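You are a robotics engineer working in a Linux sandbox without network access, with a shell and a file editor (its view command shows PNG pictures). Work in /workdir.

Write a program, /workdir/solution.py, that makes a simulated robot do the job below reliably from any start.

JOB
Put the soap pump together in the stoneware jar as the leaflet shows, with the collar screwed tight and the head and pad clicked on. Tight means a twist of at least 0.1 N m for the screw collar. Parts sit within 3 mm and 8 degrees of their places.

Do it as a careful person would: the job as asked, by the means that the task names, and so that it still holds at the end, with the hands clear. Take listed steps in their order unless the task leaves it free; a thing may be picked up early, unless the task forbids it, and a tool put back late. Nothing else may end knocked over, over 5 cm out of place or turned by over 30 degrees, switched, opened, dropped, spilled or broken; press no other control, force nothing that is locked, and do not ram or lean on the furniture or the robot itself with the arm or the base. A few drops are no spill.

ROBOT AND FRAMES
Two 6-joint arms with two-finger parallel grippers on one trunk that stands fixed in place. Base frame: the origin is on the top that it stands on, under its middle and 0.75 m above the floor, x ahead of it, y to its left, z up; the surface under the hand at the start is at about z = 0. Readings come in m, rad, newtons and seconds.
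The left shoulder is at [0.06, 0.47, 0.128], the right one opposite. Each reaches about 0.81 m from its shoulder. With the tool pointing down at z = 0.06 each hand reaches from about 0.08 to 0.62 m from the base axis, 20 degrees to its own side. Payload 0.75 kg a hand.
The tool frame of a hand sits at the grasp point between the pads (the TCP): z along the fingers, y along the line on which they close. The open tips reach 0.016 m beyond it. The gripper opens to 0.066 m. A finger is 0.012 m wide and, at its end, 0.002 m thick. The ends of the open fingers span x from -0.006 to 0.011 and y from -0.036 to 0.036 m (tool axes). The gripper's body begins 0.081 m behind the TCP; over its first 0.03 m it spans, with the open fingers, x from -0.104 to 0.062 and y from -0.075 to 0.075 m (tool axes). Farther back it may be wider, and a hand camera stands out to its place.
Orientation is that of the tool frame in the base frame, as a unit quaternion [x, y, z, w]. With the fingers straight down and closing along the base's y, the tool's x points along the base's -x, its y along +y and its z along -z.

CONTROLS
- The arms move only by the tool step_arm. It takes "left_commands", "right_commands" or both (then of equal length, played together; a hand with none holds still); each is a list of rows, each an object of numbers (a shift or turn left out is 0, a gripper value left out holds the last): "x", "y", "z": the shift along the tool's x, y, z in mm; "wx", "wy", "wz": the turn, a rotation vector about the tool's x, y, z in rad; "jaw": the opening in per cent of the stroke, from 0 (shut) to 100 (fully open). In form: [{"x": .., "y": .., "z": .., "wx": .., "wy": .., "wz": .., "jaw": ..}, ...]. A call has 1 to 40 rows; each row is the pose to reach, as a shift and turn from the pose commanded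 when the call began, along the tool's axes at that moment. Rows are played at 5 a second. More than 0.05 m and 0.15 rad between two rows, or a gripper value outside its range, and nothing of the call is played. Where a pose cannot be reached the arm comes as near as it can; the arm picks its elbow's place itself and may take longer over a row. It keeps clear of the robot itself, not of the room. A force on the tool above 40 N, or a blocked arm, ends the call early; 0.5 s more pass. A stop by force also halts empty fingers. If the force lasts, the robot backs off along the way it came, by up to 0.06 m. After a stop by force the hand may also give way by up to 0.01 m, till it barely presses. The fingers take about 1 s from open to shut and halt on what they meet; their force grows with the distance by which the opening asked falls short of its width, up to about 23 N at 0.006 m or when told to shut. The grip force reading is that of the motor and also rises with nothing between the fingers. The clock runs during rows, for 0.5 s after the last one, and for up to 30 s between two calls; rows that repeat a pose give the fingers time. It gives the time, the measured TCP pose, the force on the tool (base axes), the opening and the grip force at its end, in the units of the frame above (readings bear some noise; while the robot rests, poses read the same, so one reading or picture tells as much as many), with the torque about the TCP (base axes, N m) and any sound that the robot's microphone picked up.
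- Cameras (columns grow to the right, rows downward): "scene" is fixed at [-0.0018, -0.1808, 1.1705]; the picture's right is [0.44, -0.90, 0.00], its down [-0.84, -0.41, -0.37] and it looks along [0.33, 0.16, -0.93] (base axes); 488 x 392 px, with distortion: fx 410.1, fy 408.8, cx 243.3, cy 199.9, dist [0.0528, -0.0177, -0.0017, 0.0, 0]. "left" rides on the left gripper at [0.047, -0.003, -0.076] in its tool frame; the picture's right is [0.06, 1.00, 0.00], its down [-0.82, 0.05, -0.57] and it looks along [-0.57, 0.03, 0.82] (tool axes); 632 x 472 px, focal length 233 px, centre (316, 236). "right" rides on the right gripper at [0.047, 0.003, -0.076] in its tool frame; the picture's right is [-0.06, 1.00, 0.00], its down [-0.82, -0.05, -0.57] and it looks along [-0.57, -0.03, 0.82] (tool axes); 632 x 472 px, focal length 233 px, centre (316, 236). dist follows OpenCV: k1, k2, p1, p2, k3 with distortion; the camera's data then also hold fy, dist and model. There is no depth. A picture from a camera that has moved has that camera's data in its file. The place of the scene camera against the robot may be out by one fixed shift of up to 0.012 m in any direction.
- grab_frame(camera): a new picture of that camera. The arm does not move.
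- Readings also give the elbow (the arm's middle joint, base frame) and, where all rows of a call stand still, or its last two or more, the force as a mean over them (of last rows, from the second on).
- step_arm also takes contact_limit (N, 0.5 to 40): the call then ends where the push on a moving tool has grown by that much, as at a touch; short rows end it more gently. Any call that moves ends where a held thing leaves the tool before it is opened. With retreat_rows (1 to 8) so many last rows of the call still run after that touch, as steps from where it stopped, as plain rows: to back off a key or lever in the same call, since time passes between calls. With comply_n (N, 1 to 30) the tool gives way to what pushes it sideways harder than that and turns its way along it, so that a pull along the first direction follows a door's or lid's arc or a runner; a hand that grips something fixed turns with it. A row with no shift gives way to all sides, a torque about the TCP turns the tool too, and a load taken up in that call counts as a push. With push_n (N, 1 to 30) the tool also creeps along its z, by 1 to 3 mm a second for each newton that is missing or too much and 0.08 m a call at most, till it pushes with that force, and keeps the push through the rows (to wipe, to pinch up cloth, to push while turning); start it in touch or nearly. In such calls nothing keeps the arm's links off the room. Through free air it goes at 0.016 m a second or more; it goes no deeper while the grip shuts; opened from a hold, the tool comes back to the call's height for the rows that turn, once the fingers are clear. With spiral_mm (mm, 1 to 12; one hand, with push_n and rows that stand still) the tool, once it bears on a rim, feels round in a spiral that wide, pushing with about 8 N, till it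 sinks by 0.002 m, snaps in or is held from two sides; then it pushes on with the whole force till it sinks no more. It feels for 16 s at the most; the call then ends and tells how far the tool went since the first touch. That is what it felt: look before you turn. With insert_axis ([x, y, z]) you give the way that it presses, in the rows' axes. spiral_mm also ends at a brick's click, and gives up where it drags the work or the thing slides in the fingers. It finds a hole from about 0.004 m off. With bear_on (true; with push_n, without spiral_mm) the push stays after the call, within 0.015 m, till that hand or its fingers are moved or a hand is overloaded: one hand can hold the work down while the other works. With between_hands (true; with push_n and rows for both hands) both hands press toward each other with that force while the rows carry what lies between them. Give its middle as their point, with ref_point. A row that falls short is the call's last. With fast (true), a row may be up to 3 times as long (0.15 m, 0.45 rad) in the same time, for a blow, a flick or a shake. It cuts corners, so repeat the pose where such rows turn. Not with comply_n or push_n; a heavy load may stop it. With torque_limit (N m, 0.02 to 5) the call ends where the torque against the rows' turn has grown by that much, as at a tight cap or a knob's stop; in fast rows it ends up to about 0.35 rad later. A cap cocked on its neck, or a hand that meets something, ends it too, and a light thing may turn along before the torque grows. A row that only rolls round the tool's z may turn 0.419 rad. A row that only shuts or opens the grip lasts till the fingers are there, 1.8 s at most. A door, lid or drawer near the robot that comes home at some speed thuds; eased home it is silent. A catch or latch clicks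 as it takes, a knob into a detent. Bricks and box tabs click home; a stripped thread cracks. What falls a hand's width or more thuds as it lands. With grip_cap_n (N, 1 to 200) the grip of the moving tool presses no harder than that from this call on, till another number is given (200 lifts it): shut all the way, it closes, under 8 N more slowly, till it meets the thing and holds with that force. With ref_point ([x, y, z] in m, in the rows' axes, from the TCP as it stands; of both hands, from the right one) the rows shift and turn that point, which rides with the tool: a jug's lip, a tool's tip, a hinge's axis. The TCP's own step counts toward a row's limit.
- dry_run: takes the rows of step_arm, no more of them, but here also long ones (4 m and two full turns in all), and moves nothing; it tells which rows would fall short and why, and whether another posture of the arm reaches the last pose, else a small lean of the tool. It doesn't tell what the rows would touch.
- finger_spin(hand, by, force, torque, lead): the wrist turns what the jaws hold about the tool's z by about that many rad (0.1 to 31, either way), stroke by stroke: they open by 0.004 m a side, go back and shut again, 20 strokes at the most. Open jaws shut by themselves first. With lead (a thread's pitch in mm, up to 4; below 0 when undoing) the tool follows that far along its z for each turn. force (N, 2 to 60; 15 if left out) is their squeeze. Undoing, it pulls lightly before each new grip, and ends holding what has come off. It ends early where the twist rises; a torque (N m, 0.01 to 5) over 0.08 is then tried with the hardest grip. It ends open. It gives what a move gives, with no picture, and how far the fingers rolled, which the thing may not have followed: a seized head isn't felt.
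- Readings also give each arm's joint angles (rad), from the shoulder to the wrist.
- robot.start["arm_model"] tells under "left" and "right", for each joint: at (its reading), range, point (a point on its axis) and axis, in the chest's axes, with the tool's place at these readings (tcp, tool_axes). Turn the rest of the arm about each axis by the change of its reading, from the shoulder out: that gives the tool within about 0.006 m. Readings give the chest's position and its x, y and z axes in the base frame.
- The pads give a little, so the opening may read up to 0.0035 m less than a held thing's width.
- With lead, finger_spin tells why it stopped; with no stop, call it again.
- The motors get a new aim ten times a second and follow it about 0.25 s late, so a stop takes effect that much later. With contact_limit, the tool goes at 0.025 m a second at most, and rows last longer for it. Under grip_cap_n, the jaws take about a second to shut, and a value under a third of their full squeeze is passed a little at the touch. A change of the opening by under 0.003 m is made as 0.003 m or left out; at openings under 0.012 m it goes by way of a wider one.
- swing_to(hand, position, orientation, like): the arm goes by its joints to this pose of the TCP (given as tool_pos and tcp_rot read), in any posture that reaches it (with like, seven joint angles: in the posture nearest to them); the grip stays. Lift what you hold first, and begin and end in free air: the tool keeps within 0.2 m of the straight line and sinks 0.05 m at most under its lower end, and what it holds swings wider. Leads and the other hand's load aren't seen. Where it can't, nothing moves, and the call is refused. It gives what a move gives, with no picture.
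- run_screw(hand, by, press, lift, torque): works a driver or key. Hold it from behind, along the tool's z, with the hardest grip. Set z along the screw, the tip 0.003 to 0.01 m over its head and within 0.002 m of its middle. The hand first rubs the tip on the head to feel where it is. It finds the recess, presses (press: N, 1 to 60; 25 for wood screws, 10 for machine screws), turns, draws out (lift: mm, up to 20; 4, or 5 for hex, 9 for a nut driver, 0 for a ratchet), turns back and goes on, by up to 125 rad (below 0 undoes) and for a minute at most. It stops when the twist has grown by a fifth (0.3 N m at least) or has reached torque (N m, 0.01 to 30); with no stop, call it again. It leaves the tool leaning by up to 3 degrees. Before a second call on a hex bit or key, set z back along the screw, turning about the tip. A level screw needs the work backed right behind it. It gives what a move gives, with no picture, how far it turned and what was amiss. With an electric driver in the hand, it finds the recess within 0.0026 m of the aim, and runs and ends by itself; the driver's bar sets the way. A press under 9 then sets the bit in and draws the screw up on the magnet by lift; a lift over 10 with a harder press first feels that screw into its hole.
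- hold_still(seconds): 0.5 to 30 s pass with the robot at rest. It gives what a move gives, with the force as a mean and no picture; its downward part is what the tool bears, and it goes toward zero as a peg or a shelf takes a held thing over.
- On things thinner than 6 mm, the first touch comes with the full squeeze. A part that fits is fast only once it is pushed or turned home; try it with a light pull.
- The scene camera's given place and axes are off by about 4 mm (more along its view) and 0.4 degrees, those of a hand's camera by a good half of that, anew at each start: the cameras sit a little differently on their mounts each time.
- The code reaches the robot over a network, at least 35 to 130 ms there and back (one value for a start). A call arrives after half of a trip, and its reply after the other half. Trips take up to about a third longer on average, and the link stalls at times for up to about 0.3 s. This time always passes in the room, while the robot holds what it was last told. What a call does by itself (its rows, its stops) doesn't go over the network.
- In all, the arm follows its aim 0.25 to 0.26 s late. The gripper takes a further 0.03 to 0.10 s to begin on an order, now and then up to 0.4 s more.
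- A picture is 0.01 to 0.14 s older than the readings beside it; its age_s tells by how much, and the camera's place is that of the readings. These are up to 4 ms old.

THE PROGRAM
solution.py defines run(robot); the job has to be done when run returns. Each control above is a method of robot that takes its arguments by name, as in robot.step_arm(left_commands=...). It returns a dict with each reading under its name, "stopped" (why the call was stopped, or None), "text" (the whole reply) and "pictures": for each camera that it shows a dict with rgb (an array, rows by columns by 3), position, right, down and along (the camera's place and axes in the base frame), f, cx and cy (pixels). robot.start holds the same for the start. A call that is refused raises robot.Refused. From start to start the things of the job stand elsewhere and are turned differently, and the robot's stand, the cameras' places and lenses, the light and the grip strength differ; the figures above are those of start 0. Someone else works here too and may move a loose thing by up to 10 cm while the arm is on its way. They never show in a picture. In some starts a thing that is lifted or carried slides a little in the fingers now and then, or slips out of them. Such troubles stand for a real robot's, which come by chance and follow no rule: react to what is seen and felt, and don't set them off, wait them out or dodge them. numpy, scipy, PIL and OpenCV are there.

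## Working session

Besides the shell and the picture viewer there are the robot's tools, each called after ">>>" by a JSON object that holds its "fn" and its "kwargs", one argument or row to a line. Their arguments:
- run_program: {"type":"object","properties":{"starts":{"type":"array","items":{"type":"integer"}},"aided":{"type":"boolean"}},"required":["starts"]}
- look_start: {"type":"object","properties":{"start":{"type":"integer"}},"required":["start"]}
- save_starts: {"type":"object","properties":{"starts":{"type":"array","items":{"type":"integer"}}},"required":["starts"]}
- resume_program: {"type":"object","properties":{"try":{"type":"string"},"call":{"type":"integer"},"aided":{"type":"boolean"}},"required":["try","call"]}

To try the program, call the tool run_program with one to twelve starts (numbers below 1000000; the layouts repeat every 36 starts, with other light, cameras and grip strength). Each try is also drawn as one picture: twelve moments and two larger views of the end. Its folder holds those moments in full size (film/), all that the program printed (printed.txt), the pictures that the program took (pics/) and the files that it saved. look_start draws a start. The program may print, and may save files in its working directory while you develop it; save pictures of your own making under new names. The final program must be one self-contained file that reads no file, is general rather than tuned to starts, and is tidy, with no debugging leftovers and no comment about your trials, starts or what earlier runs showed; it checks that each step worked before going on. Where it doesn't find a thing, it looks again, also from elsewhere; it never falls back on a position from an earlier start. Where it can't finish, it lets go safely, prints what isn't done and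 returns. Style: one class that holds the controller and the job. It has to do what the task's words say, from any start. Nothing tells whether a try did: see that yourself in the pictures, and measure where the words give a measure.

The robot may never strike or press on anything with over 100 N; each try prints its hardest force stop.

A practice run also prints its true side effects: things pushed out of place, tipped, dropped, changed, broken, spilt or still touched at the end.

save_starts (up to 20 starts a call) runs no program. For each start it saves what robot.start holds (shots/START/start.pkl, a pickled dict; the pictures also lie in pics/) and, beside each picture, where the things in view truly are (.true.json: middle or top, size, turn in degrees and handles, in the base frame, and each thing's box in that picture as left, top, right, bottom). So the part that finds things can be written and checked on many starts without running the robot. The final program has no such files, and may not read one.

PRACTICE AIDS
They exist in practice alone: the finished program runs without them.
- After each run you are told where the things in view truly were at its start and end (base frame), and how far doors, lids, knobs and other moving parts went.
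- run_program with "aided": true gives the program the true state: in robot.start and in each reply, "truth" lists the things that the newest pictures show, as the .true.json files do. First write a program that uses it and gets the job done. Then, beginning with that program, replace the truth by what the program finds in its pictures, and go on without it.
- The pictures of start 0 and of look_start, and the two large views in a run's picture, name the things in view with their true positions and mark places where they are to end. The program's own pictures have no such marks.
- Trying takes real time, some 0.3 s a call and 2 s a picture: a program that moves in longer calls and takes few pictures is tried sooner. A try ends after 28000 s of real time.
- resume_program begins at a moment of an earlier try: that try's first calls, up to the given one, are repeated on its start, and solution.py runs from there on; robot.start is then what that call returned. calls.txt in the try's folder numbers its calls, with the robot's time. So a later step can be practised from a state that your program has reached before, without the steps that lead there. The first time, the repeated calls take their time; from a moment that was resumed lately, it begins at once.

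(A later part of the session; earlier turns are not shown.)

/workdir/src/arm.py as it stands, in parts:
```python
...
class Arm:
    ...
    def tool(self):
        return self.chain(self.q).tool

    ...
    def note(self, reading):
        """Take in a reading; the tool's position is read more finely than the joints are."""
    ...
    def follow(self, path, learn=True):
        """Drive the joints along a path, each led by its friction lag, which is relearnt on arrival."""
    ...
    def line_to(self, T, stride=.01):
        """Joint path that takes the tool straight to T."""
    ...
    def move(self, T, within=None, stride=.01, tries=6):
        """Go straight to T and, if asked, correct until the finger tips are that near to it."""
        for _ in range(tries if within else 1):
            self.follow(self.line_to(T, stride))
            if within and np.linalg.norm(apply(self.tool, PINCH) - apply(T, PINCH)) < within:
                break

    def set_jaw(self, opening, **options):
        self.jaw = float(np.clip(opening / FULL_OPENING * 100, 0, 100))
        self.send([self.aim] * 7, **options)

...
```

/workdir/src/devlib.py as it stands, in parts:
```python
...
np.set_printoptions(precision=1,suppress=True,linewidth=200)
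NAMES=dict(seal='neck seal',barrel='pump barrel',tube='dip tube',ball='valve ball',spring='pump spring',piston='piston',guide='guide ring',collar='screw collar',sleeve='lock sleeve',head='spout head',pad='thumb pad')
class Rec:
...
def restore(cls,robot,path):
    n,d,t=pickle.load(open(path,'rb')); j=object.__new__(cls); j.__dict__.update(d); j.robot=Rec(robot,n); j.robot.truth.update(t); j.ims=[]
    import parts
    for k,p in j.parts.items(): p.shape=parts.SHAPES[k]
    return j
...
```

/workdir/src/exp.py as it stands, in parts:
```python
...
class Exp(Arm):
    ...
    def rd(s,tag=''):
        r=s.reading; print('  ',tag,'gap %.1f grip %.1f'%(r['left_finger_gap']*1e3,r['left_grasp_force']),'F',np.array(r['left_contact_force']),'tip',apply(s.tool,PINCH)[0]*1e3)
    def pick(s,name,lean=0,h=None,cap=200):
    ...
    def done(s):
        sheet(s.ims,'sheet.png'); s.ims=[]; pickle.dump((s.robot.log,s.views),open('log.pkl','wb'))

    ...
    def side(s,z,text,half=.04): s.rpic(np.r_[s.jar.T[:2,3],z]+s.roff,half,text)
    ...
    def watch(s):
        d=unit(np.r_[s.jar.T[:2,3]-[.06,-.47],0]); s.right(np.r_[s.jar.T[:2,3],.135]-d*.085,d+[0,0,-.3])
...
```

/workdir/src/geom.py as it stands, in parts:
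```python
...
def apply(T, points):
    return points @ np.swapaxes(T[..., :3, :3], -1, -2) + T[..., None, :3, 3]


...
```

```bash
cd /workdir; head -28 runs/015_start0/printed.txt | cut -c1-260; tail -3 runs/015_start0/calls.txt
```

```text
choose piston 290.0 0.534377258170149 0.02931952701731529
piston refit [-0.5  0.6  0.4 -8.3  0.2 -0.3] 0.67 cal 0.54 1
  at grasp [0.2 0.7 0.1 2.6 1.7 3.2]
   shut gap 10.6 grip 22.9 F [ 2.9 -5.   0.4] tip [264.2   6.8  59.7]
   lifted gap 10.6 grip 22.9 F [-0.6 -0.1 -2.7] tip [265.    5.3 100.3]
  in hand [ -0.9   0.   -2.8  -4.3 -31.3  -0.7] 0.63 n=107 cal 0.55 1
  in hand [ 0.   0.1  0.4 -0.4  1.5 -0.1] 0.64 n=107 cal 0.66 0
   aligned part-jar [  0.1  -0.1 137. ] axis [-1.9 -0.8] gap 10.6 F [ 1.7 -1.6 -1.2] lag [-4.3 25.2  6.6 -0.2  1.4 -3.5]
   to 131 part-jar [ -0.2  -0.4 132.9] axis [-3.1  7.9] gap 10.6 F [ 5.7 -5.2  2.5] lag [ 5.3 18.3  2.6  2.1  0.5 -1.8]
   to 125 part-jar [ -0.1  -0.2 128.4] axis [-4.4  6.9] gap 10.6 F [ 1.  -1.1  8.5] lag [-5.6 -4.3 -1.4  3.4  4.8  7.9]
   to 119 part-jar [  0.3  -0.7 124.2] axis [-6.3  9.1] gap 10.6 F [ 1.9 -1.7 11. ] lag [-5.7 -5.3 -6.2  3.8  7.7  7.5]
  in hand [  0.    0.4  -1.8  -8.1 -14.8  -2.1] 0.61 n=108 cal 0.64 2
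  placed piston [ -0.1   0.2 125.8] [-5.7 -6.2] 0.70 {'name': 'piston', 'centre': [0.381, 0.168, 0.153], 'size': [0.02, 0.02, 0.062], 'yaw': -60.0, 'tilt': 1, 'foot_top_z': [0.122, 0.184]}
== checkpoint piston call 185
choose guide 300.0 0.7347125525869762 0.003951558314614495
guide refit [ -0.3   0.1  -0.1 -10.3   0.8   5.5] 0.59 cal 0.59 4
  at grasp [ 0.4 -0.2  1.5 -0.8 -2.8 -2.8]
   shut gap 19.1 grip 23.7 F [-3.   1.3  9.1] tip [286.3 130.8  23.2]
   lifted gap 19.1 grip 22.8 F [-0.3  0.7 -2.5] tip [285.1 132.7  62.4]
  in hand [  0.2  -0.1   1.8  -0.1 -44.3   0. ] 0.62 n=156 cal 0.57 1
  in hand [-0.  -0.  -0.   6.1  0.5  1.7] 0.60 n=156 cal 0.66 0
   aligned part-jar [ -0.2  -0.  181.7] axis [-0.  -2.9] gap 19.1 F [ 2.1 -1.4 -1.9] lag [ 5.5 24.3 11.   0.5  3.4  7.5]
   to 175 part-jar [  0.2  -0.1 174.4] axis [0.7 0.9] gap 19.1 F [ 4.7 -6.3  1.5] lag [ 3.6 24.3  0.3  3.1  0.8  4.7]
   to 165 part-jar [  0.    0.3 165.6] axis [-3.3 -2.9] gap 19.1 F [ 5.5 -4.4  1.8] lag [-5.  22.4 -1.4  0.6  3.7 -2.4]
   to 150 part-jar [ -0.2   0.  147.8] axis [ 0.6 -4.2] gap 19.1 F [ 0.8 -1.8  1.5] lag [ 6.4 -1.5  2.7 -1.3 -0.1 -2. ]
   to 140 part-jar [  0.4  -0.6 139.3] axis [0.2 0. ] gap 19.1 F [-0.2 -0.3  2.5] lag [ 4.5  1.1 -2.7  1.5  1.8 -1.4]
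   to 134 part-jar [  0.4  -0.2 133.8] axis [0.2 1.7] gap 19.1 F [ 5.7 -5.3  0.9] lag [ 3.3 24.5 -1.5  2.7  1.6 -1.1]
   to 130 part-jar [  0.3  -0.5 131.7] axis [-4.6  0.5] gap 19.1 F [-0.3  1.5  6.8] lag [-5.  -6.3 -3.9  2.5  3.8  5.5]
234 392.8 s step_arm
235 394.8 s step_arm
236 395.0 s grab_frame
```

View /workdir/runs/015_start0/sheet.png

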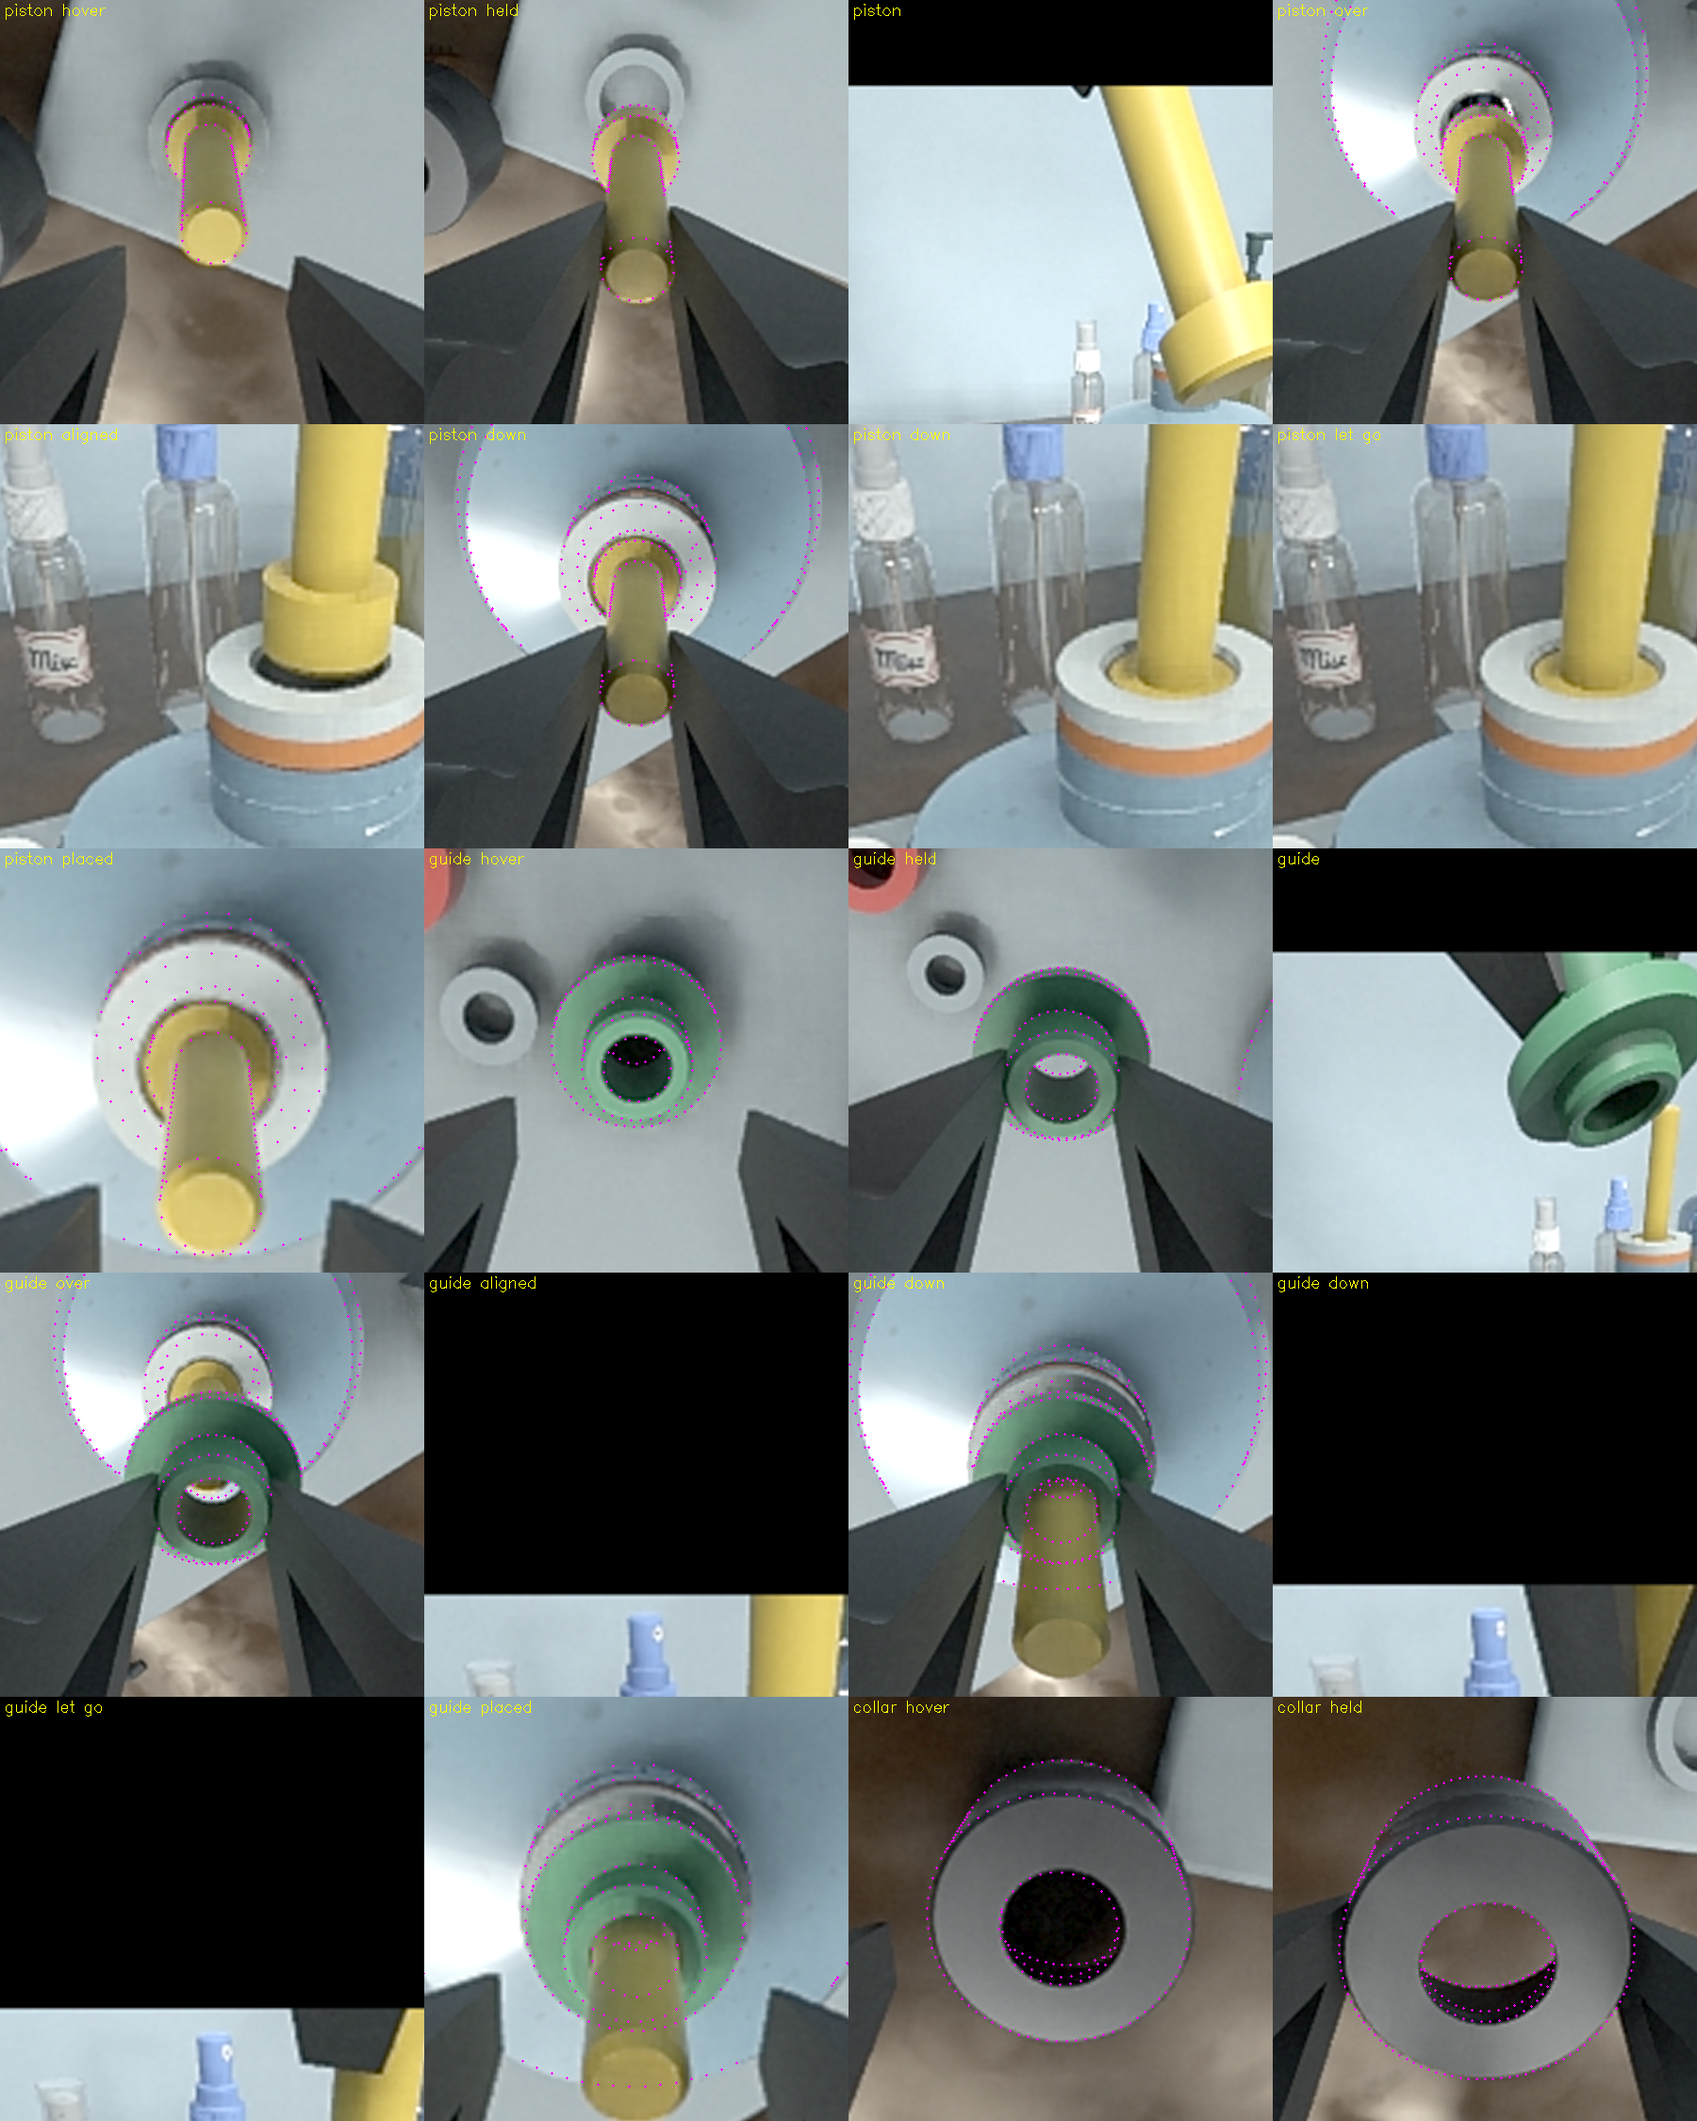

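```bash
cd /workdir
cat > solution.py <<'E'
import sys; sys.path.insert(0,'/workdir/src')
from exp import *
TIP=np.array([.0038,0,.0155])
def run(robot):
    s=restore(Exp,robot,'/workdir/runs/015_start0/ck_piston.pkl')
    try:
        s.set_jaw(.004); R=s.tool.copy(); xy=s.jar.T[:2,3]
        def at(z):
            T=R.copy(); T[:3,3]+=np.r_[xy,z]-apply(R,TIP)[0]; return T
        def rep(t): print(t,(apply(s.tool,TIP)[0]-[*xy,0])*1e3,'F',np.array(s.reading['left_contact_force']),'lag',(s.q-s.aim)*1e3)
        s.move(at(.188),within=.0007); s.watch(); s.side(.145,'before',.05)
        for z in np.arange(.184,.160,-.002):
            s.follow(s.line_to(at(z),.003),learn=False); rep('%.0f'%(z*1e3))
            if s.reading['left_contact_force'][2]>26: break
        s.side(.145,'pressed',.05); print(s.robot.truth['piston'])
        s.move(at(.188),within=.001); rep('up'); s.side(.145,'after',.05); print(s.robot.truth['piston'],s.robot.truth['pump barrel'])
        s.note(s.robot.step_arm(left_commands=[{}]*10,push_n=15)); rep('push_n'); print(s.reading['text'][:200])
        s.note(s.robot.step_arm(left_commands=[{}]*3)); rep('still')
        s.note(s.robot.step_arm(left_commands=[{'z':-10}]*3)); rep('back 10')
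    finally: s.done()
E
```

```text
(no output)
```

>>> {"fn": "resume_program", "kwargs": {
  "try": "015_start0",
  "call": 185,
  "aided": true
}}

```text
start 0: the program ran to its end; ended at 345 s after 24 calls; force stops 0; side effects: pump piston is still touched; picture: runs/016_start0/film.png
truly, at the start (base frame, m): neck seal middle [0.265, 0.325, 0.013], turned -90.0 degrees; pump barrel middle [0.435, 0.33, 0.039], turned -90.0 degrees; dip tube middle [0.435, 0.27, 0.04], turned -90.0 degrees; valve ball middle [0.305, 0.206, 0.014], turned 45.0 degrees; pump spring middle [0.486, 0.224, 0.021], turned 169.0 degrees; piston middle [0.265, 0.005, 0.038], turned -90.0 degrees; guide ring middle [0.286, 0.131, 0.017], turned -117.0 degrees; lock sleeve middle [0.23, 0.135, 0.014], turned -88.0 degrees; screw collar middle [0.21, -0.033, 0.017], turned -24.0 degrees; spout head middle [0.504, -0.007, 0.013], turned 45.0 degrees; thumb pad middle [0.34, 0.325, 0.013], turned -90.0 degrees; bottle cap middle [0.3, -0.33, 0.081], turned -85.0 degrees; white spray button middle [0.399, 0.446, 0.109], slid to -0.0 (shut 0.0, open 0.005); spray hood middle [0.399, 0.446, 0.106], turned -25.0 degrees; bottle cap middle [0.39, -0.335, 0.081], turned -95.0 degrees; blue spray button middle [0.461, 0.436, 0.124], slid to -0.0 (shut 0.0, open 0.005)
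truly, at the end (base frame, m): neck seal middle [0.38, 0.169, 0.123], turned -96.0 degrees; pump barrel middle [0.381, 0.168, 0.101], turned -103.0 degrees; valve ball middle [0.306, 0.203, 0.014], turned 41.0 degrees; piston middle [0.381, 0.168, 0.147], turned -60.0 degrees; guide ring middle [0.286, 0.131, 0.017], turned -117.0 degrees; lock sleeve middle [0.23, 0.134, 0.014], turned -88.0 degrees; screw collar middle [0.21, -0.033, 0.017], turned -24.0 degrees; spout head middle [0.504, -0.007, 0.013], turned 45.0 degrees; thumb pad middle [0.34, 0.325, 0.013], turned -90.0 degrees; stoneware jar middle [0.38, 0.169, 0.066], turned -90.0 degrees; parts board middle [0.36, 0.17, 0.022], turned -90.0 degrees; dosing cup middle [0.495, -0.08, 0.024], turned -70.0 degrees; blue spray button middle [0.461, 0.436, 0.124], slid to -0.0 (shut 0.0, open 0.005); white spray button middle [0.399, 0.446, 0.109], slid to -0.0 (shut 0.0, open 0.005); spray hood middle [0.399, 0.446, 0.106], turned -25.0 degrees; spray top middle [0.461, 0.436, 0.061], turned 20.0 degrees
truly, parts that move: white spray button slides from 0 (shut) to 5 (open) mm: -0 at the start, -0 to -0 on the way, -0 at the end; blue spray button slides from 0 (shut) to 5 (open) mm: -0 at the start, -0 to -0 on the way, -0 at the end
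184 [ -0.3  -0.  185.5] F [ 5.7 -3.8  1.8] lag [-4.3 18.3  3.4  0.6 -1.  -7.2]
182 [  0.1  -0.3 185.2] F [ 0.  -0.8  7.8] lag [ 6.2 -4.5 -2.6 -0.4  2.9 -3.5]
180 [  1.6  -0.4 184.4] F [ 2.7 -3.4 10.6] lag [ 3.6 -4.8 -6.   3.4  0.8 -4. ]
178 [  1.9  -0.8 183.7] F [ 2.7 -1.3 10.1] lag [-7.7 -5.7 -9.2  2.8  1.7 -1.1]
176 [  2.   -1.1 181.5] F [ 2.5 -1.5 11.3] lag [-7.6 -7.5 -5.9  2.5 -3.3  8.2]
174 [  1.1  -0.5 180. ] F [ 1.9 -1.7 12.6] lag [-7.2 -8.6 -6.1  2.6 -1.2  3.2]
172 [  1.2  -0.5 180. ] F [ 3.5 -1.3 13.3] lag [ -6.3 -14.7  -3.8   2.   -2.5  -6.7]
170 [  0.2   0.1 179.4] F [ 0.4 -0.3 14.8] lag [ -6.4 -16.7  -5.5   2.3   0.8  -6.5]
168 [  0.2  -0.2 179.4] F [-1.7  1.6 14.4] lag [ -6.  -19.   -8.8   2.7   6.5  -7.3]
166 [  0.4  -0.3 179.3] F [-2.4  3.7 14.8] lag [ -4.9 -21.2 -11.9  -0.2   8.4  -5.8]
164 [  0.7  -0.7 179.5] F [-0.1  1.4 18.2] lag [ -5.3 -24.  -15.1  -1.2   8.9  -5. ]
162 [  0.2  -0.6 179.3] F [-2.7  3.8 16.6] lag [ -5.4 -30.2 -11.9   0.4   6.6  -5.3]
{'name': 'piston', 'centre': [0.381, 0.168, 0.147], 'size': [0.02, 0.02, 0.062], 'yaw': -60.0, 'tilt': 2, 'foot_top_z': [0.116, 0.178]}
up [ -0.1  -0.1 187.3] F [-3.3  2.9 -1.5] lag [-5.4  0.8 16.7  2.2 -3.2  8.1]
{'name': 'piston', 'centre': [0.381, 0.168, 0.147], 'size': [0.02, 0.02, 0.062], 'yaw': -60.0, 'tilt': 2, 'foot_top_z': [0.116, 0.178]} {'name': 'pump barrel', 'centre': [0.381, 0.169, 0.101], 'size': [0.036, 0.036, 0.064], 'yaw': -103.0, 'tilt': 0, 'foot_top_z': [0.069, 0.133]}
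push_n [  1.7  -2.3 179.3] F [ 1.9  0.2 17. ] lag [ -4.3 -17.9  70.2   1.9 -74.1   4.3]
time: 342.1
left_tool_pos: [0.3831, 0.1654, 0.1956]
left_tcp_rot: [0.33, 0.944, -0.024, -0.005]
left_contact_force: [1.9, 0.2, 17.0]
left_mean force: [0.35, 0.04, 12.3]
left_ft_torque: [0.19, 0.18, 0.
still [  1.7  -2.4 179.3] F [ 0.2  0.2 16.1] lag [ -4.2 -18.2  70.6   1.9 -75.1   4.4]
back 10 [  0.7  -1.2 179.1] F [-3.1  2.8  4.8] lag [ -4.3 -13.3  64.    1.5 -59.9   4.6]
```

```bash
cd /workdir; ls; ls src runs; wc -l src/*.py
```

```text
pics
runs
shots
solution.py
src
start0
tools
view
runs:
002_start1
004_start0
005_start0
006_start0
007_start1
007_start5
008_start2
009_start0
009_start3
010_start0
011_start0
012_start0
013_start0
014_start0
015_start0
016_start0

src:
__pycache__
arm.py
devlib.py
exp.py
geom.py
parts.py
  264 src/arm.py
   36 src/devlib.py
   85 src/exp.py
  287 src/geom.py
   29 src/parts.py
  701 total
```

```bash
cd /workdir; cat src/geom.py src/parts.py
```

```text
"""Put the soap pump together in the stoneware jar, using the left arm and its hand camera."""
from types import SimpleNamespace as Record

import cv2
import numpy as np
from scipy.spatial import ConvexHull
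from scipy.spatial.transform import Rotation

MM = 1e-3
UP = np.array([0., 0., 1.])


# ---------------------------------------------------------------- poses (4 x 4 matrices)

def pose(shift=(0, 0, 0), turn=(0, 0, 0)):
    """Pose from a shift and a rotation vector."""
    T = np.eye(4)
    T[:3, :3] = cv2.Rodrigues(np.array(turn, float))[0]
    T[:3, 3] = shift
    return T


def apply(T, points):
    return points @ np.swapaxes(T[..., :3, :3], -1, -2) + T[..., None, :3, 3]


def offset(A, B):
    """Shift and rotation vector that lead from pose B to pose A."""
    turn = A[..., :3, :3] @ np.swapaxes(B[..., :3, :3], -1, -2)
    return np.concatenate([A[..., :3, 3] - B[..., :3, 3], Rotation.from_matrix(turn).as_rotvec()], -1)


def nudged(T, step):
    """The pose shifted by step[:3] and turned about its own origin by step[3:]."""
    out = pose(T[:3, 3] + step[:3], step[3:])
    out[:3, :3] = out[:3, :3] @ T[:3, :3]
    return out


def raised(T, height):
    return pose(UP * height) @ T


def unit(v):
    return v / np.maximum(np.linalg.norm(v, axis=-1, keepdims=True), 1e-12)


inv = np.linalg.inv


# ---------------------------------------------------------------- shapes (given in mm)

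def lathe(profile, shift=(0, 0, 0), turn=(0, 0, 0)):
    """Solid of revolution; the (radius, height) profile goes up the outer wall first."""
    return Record(kind='lathe', profile=np.array(profile, float) * MM, T=pose(np.array(shift) * MM, turn))


def sphere(radius, shift):
    return Record(kind='sphere', radius=radius * MM, T=pose(np.array(shift) * MM))


def hull(corners, lines=()):
    corners = np.array(corners, float) * MM
    planes = np.unique(ConvexHull(corners).equations.round(9), axis=0)
    return Record(kind='hull', corners=corners, planes=planes, lines=np.array(lines, float) * MM, T=np.eye(4))


def block(x, y, z):
    corners = [(a, b, c) for a in x for b in y for c in z]
    lines = [(corners[i], corners[i | bit]) for i in range(8) for bit in (1, 2, 4) if not i & bit]
    return hull(corners, lines)


def piece_edges(piece, eye, step):
    """Points and tangents on the creases and on the outline of a piece seen from the eye."""
    found = []

    def line(a, b):
        count = int(np.clip(np.linalg.norm(b - a) / step, 1, 80))
        found.append((a + (b - a) * (np.arange(count)[:, None] + .5) / count, np.tile(unit(b - a), (count, 1))))

    def circle(centre, radius, u, v):
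        count = int(np.clip(2 * np.pi * radius / step, 12, 120))
        angle = np.arange(count)[:, None] * 2 * np.pi / count
        cos, sin = np.cos(angle), np.sin(angle)
        found.append((centre + radius * (u * cos + v * sin), v * cos - u * sin))

    if piece.kind == 'hull':
        for a, b in piece.lines:
            line(a, b)
    elif piece.kind == 'sphere':
        share = min(piece.radius ** 2 / (eye @ eye), 1)
        u = unit(np.cross(eye, (.3, .5, .8)))
        circle(eye * share, piece.radius * np.sqrt(1 - share), u, np.cross(unit(eye), u))
    else:
        for radius, height in np.unique(piece.profile, axis=0):
            if radius:
                circle(UP * height, radius, *np.eye(3)[:2])
        bearing, distance = np.arctan2(eye[1], eye[0]), np.hypot(eye[0], eye[1])
        for (r1, z1), (r2, z2) in zip(piece.profile[:-1], piece.profile[1:]):
            if z2 > z1 and abs(reach := r1 + (r2 - r1) / (z2 - z1) * (eye[2] - z1)) < distance:
                for angle in bearing + np.arccos(reach / distance) * np.array([1, -1]):
                    out = np.array([np.cos(angle), np.sin(angle), 0])
                    line(r1 * out + z1 * UP, r2 * out + z2 * UP)
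    if not found:
        return np.zeros((0, 3)), np.zeros((0, 3))
    return tuple(np.concatenate(column) for column in zip(*found))


def piece_hits(piece, eye, rays):
    """Distance along each unit ray from the eye to the piece, infinite where it misses."""
    with np.errstate(all='ignore'):
        if piece.kind == 'hull':
            slope = rays @ piece.planes[:, :3].T
            cut = -(piece.planes[:, :3] @ eye + piece.planes[:, 3]) / slope
            enter, leave = np.where(slope < 0, cut, -np.inf).max(1), np.where(slope > 0, cut, np.inf).min(1)
            return np.where((enter < leave) & (enter > 0), enter, np.inf)
        along = rays @ eye
        if piece.kind == 'sphere':
            return np.nan_to_num(-along - np.sqrt(along ** 2 - eye @ eye + piece.radius ** 2), nan=np.inf)
        out = np.full(len(rays), np.inf)
        near = eye @ eye - along ** 2 < (piece.profile ** 2).sum(1).max()
        if near.any():
            (r1, z1), (dr, dz) = piece.profile[:-1].T, np.diff(piece.profile, axis=0).T
            dx, dy, up = rays[near].T[:, :, None]
            a, b = r1 * dz + (eye[2] - z1) * dr, up * dr
            root = dz * np.sqrt((a * dx - b * eye[0]) ** 2 + (a * dy - b * eye[1]) ** 2
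                                - (dz * (eye[0] * dy - eye[1] * dx)) ** 2)
            half = dz ** 2 * (eye[0] * dx + eye[1] * dy) - a * b
            cut = (np.array([root, -root]) - half) / (dz ** 2 * (dx * dx + dy * dy) - b * b)
            r, z = np.hypot(eye[0] + cut * dx, eye[1] + cut * dy) - r1, eye[2] + cut * up - z1
            share = (r * dr + z * dz) / (dr * dr + dz * dz)
            on_wall = (cut > 0) & (share >= 0) & (share <= 1) & (np.abs(r * dz - z * dr) < 1e-9)
            out[near] = np.where(on_wall, cut, np.inf).min((0, 2))
        return out


def hits(things, eye, rays):
    """Distance along each ray to the nearest of the things."""
    out = np.full(len(rays), np.inf)
    for thing in things:
        for piece in thing.shape:
            T = thing.T @ piece.T
            out = np.minimum(out, piece_hits(piece, (eye - T[:3, 3]) @ T[:3, :3], rays @ T[:3, :3]))
    return out


def gap_to(things, points):
    """Rough signed distance from each point to the things, with their hollows filled."""
    out = np.full(points.shape[:-1], np.inf)
    for thing in things:
        for piece in thing.shape:
            T = thing.T @ piece.T
            local = (points - T[:3, 3]) @ T[:3, :3]
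            if piece.kind == 'hull':
                out = np.minimum(out, (local @ piece.planes[:, :3].T + piece.planes[:, 3]).max(-1))
            elif piece.kind == 'sphere':
                out = np.minimum(out, np.linalg.norm(local, axis=-1) - piece.radius)
            else:
                radius, height = np.hypot(local[..., 0], local[..., 1]), local[..., 2]
                for (r1, z1), (r2, z2) in zip(piece.profile[:-1], piece.profile[1:]):
                    if z2 > z1:
                        side = (radius - np.interp(height, (z1, z2), (r1, r2))) * (z2 - z1) / np.hypot(r2 - r1, z2 - z1)
                        out = np.minimum(out, np.maximum(side, np.maximum(z1 - height, height - z2)))
    return out


def finger_shape(opening, margin=0.):
    """The two wedge fingers in the tool frame, for an opening in metres."""
    front, back, front_root, back_root = np.array([[9, 0, 15.5], [-1.3, -.1, 15.4], [18, 19.06, -28.5], [-17.8, 4.54, -28.5]])
    wedge = [(x, y, 15.5 + margin) for x in (-1.3 - margin, 9 + margin) for y in (-margin, .3 + margin)]
    wedge += [(x, y, -74.5) for x in (-35 - margin, 27.4 + margin) for y in (9.2 - margin, 39 + margin)]
    slide = [(x, y, z) for x in (-31, 32) for y in (9, 70) for z in (-74.5, -49.5)]
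    lines = np.array([(front, back), (front, front_root), (back, back_root)])
    half, pieces = np.array([0, opening / 2 / MM, 0]), []
    for side in ((1, 1, 1), (1, -1, 1)):
        pieces += [hull((wedge + half) * side, (lines + half) * side), hull((slide + half) * side)]
    return pieces


# ---------------------------------------------------------------- pictures and edge fitting

def make_view(picture):
    """A picture with its camera pose; the square root evens out the noise of dark and bright."""
    T = pose(picture['position'])
    u, _, v = np.linalg.svd(np.c_[picture['right'], picture['down'], picture['along']])
    T[:3, :3] = u @ v
    image = cv2.GaussianBlur(np.sqrt(picture['rgb'].astype(np.float32) + 4) * 16, (0, 0), .7)
    return Record(rgb=picture['rgb'], image=image, T=T, f=picture['f'],
                  centre=np.array([picture['cx'], picture['cy']]) - .5, hand=[])


def project(view, points):
    local = (points - view.T[:3, 3]) @ view.T[:3, :3]
    return local[..., :2] / np.maximum(local[..., 2:], 1e-3) * view.f + view.centre


def rays_through(view, pixels):
    flat = (pixels - view.centre) / view.f
    return unit(np.concatenate([flat, np.ones_like(flat[..., :1])], -1) @ view.T[:3, :3].T)


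def in_frame(view, pixels, border=3):
    return (pixels > border).all(-1) & (pixels < np.array(view.rgb.shape[1::-1]) - border - 1).all(-1)


def sample(image, pixels):
    pixels = pixels.astype(np.float32)
    return cv2.remap(image, pixels[..., 0], pixels[..., 1], cv2.INTER_LINEAR, borderMode=cv2.BORDER_REPLICATE)


def visible_edges(view, thing, others=(), spacing=3):
    """The thing's edge points that the view shows, with pixel normals and their pull in space."""
    eye, found = view.T[:3, 3], []
    for piece in thing.shape:
        T = thing.T @ piece.T
        local = (eye - T[:3, 3]) @ T[:3, :3]
        points, tangents = piece_edges(piece, local, spacing * max(np.linalg.norm(local), .05) / view.f)
        found.append((apply(T, points), tangents @ T[:3, :3].T))
    points, tangents = (np.concatenate(column) for column in zip(*found))
    total = len(points)
    keep = in_frame(view, project(view, points))
    points, tangents = points[keep], tangents[keep]
    distance = np.linalg.norm(points - eye, axis=1)
    keep = hits([thing, *others], eye, (points - eye) / distance[:, None]) > distance - .6 * MM
    points, tangents = points[keep], tangents[keep]
    pixels = project(view, points)
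    along = unit(project(view, points + tangents * 1e-5) - pixels)
    normals = np.c_[-along[:, 1], along[:, 0]]
    local = (points - eye) @ view.T[:3, :3]
    pull = np.c_[normals, -(normals * local[:, :2]).sum(1) / local[:, 2]] * (view.f / local[:, 2:])
    return Record(points=points, pixels=pixels, normals=normals, pull=pull @ view.T[:3, :3].T, total=total)


def edge_peaks(view, edges, reach):
    """Offsets and weights of the picture's edges that cross each edge normal within reach pixels."""
    steps = np.arange(-reach - .5, reach + .51, .5)
    if not len(edges.pixels):
        return np.zeros((0, len(steps) - 4)), np.zeros((0, len(steps) - 4))
    across = edges.pixels[:, None] + steps[:, None] * edges.normals[:, None]
    along = (edges.normals[:, ::-1] * (1, -1))[:, None]
    profile = sum(sample(view.image, across + side * along) for side in (-1, 0, 1)) / 3
    slope = np.linalg.norm(profile[:, 2:] - profile[:, :-2], axis=2)
    before, here, after = slope[:, :-2], slope[:, 1:-1], slope[:, 2:]
    peak = (here > before) & (here >= after) & (here > 1.5)
    shift = .25 * (before - after) / np.minimum(before - 2 * here + after, -1e-6)
    return steps[2:-2] + np.where(peak, shift, 0), np.where(peak, here ** 2 / (here ** 2 + 36), 0)


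def solve_edges(slopes, offsets, weights, prior, expected, blur):
    """Robust step that lays edge points on picture edges; also its information and each point's support."""
    step = np.zeros(slopes.shape[1])
    for _ in range(40):
        near = weights * np.exp(-.5 * ((offsets - (slopes @ step)[:, None]) / blur) ** 2)
        support = near.sum(1)
        trust = support / (support + .08) / max(blur, 1) ** 2
        target = (near * offsets).sum(1) / np.maximum(support, 1e-12)
        information = (slopes.T * trust) @ slopes
        before, step = step, np.linalg.solve(information + prior, slopes.T @ (trust * target) + prior @ expected)
        if blur <= .7 and np.abs(slopes @ (step - before)).max(initial=0) < .01:
            break
        blur = max(.7, blur * .8)
    return step, information, np.minimum(support, 1)


def fit(thing, views, spread, others=(), reaches=(8, 4, 2), spacing=3):
    """Move the thing onto its edges in the views, held to where it is by the spread (6 x 6 or 6 sigmas).

    Sets its score, the mean support of its edge points, and how many of them were in sight."""
    prior, start = inv(spread if np.ndim(spread) == 2 else np.diag(np.square(spread))), thing.T
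    for reach in reaches:
        rows = []
        for view in views:
            edges = visible_edges(view, thing, [*others, *view.hand], spacing)
            slopes = np.c_[edges.pull, np.cross(edges.points - thing.T[:3, 3], edges.pull)]
            rows.append((slopes, *edge_peaks(view, edges, reach)))
        step, information, support = solve_edges(*map(np.concatenate, zip(*rows)), prior, offset(start, thing.T), reach / 2)
        thing.T = nudged(thing.T, step)
    thing.score, thing.seen, thing.spread = support.sum() / (len(support) + 5), len(support), inv(information + prior)
    return thing


def outline(shape):
    """Points spread over the creases and walls of a shape."""
    eyes = np.array([(1, 0, 0), (0, 1, 0), (.7, .7, 0), (.7, -.7, 0)])
    points = np.vstack([apply(piece.T, piece_edges(piece, eye, 6 * MM)[0]) for piece in shape for eye in eyes])
    return np.unique(points.round(4), axis=0)
from geom import *
#--
# ---------------------------------------------------------------- the things of the job

BOARD_TOP = 7 * MM
BOARD_HALF = np.array([135, 195]) * MM
BOARD = [block((-135, 135), (-195, 195), (0, 6.5)), block((55, 95), (80.5, 185.5), (7, 42.5))]
JAR = [lathe([(48, 0), (52, 4.8), (52, 83.6), (46.1, 97.1), (18.6, 104.1), (18.6, 118), (14.8, 118), (14.8, 98)])]
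SHAPES = dict(
    seal=[lathe([(12.7, 0), (13.4, 0), (14.6, 1.5), (14.6, 7.3), (18.5, 7.3), (18.5, 11.8), (13.6, 11.8), (12.7, 10.8), (12.7, 0)])],
    barrel=[lathe([(4.5, 0), (7, 0), (12.3, 10), (12.3, 60), (18.2, 60), (18.2, 64), (11, 64), (10.1, 63), (10.1, 10), (4.5, 4)])],
    tube=[lathe([(0, 0), (3.8, 0), (3.8, 56), (9.5, 56), (9.5, 66), (4, 66), (4, 56)])],
    ball=[sphere(7, (0, 0, 7))],
    spring=[lathe([(9.5, 0), (9.5, 28), (7.9, 28), (7.9, 0), (9.5, 0)])],
    piston=[lathe([(0, 0), (9.9, 0), (9.9, 10), (5.5, 10), (5.5, 62), (0, 62)])],
    guide=[lathe([(9.4, 0), (9.4, 5), (16, 5), (16, 8.8), (9.8, 8.8), (9.8, 19), (5.9, 19), (5.9, 0), (9.4, 0)])],
    collar=[lathe([(22.3, 0), (22.3, 27), (10.2, 27), (10.2, 24), (19.5, 24), (19.5, 0), (22.3, 0)])],
    sleeve=[lathe([(11, 0), (11, 14), (5.9, 14), (5.9, 0), (11, 0)]), block((10.8, 22), (-2, 2), (0, 14))],
    head=[lathe([(5.8, 10), (5.8, 0), (12, 0), (12, 27), (11, 28), (4.8, 28), (4.8, 33), (0, 33)]),
          lathe([(4.2, 11), (4.2, 42)], (0, 0, 21.6), (0, np.pi / 2, 0)), sphere(4.2, (42, 0, 21.6)),
          lathe([(4.2, 0), (4.2, 9), (0, 9)], (42, 0, 21.6), (0, np.radians(150), 0))],
    pad=[lathe([(5, 6), (5, 0), (15, 0), (15, 9.3), (13.5, 11), (0, 11)])])

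# Hand camera in the tool frame, and the spot between the finger tips that does the gripping.
MOUNT = pose(np.array([45.9, -2.7, -75.4]) * MM, (-.4905, -.46166, 1.45962))
PINCH = np.array([3.8, 0, 12.5]) * MM
TOOL_DOWN = pose(turn=(0, np.pi, 0))
FULL_OPENING = 66 * MM
JOINTS = [0, 1, 3, 4, 5, 6]
```

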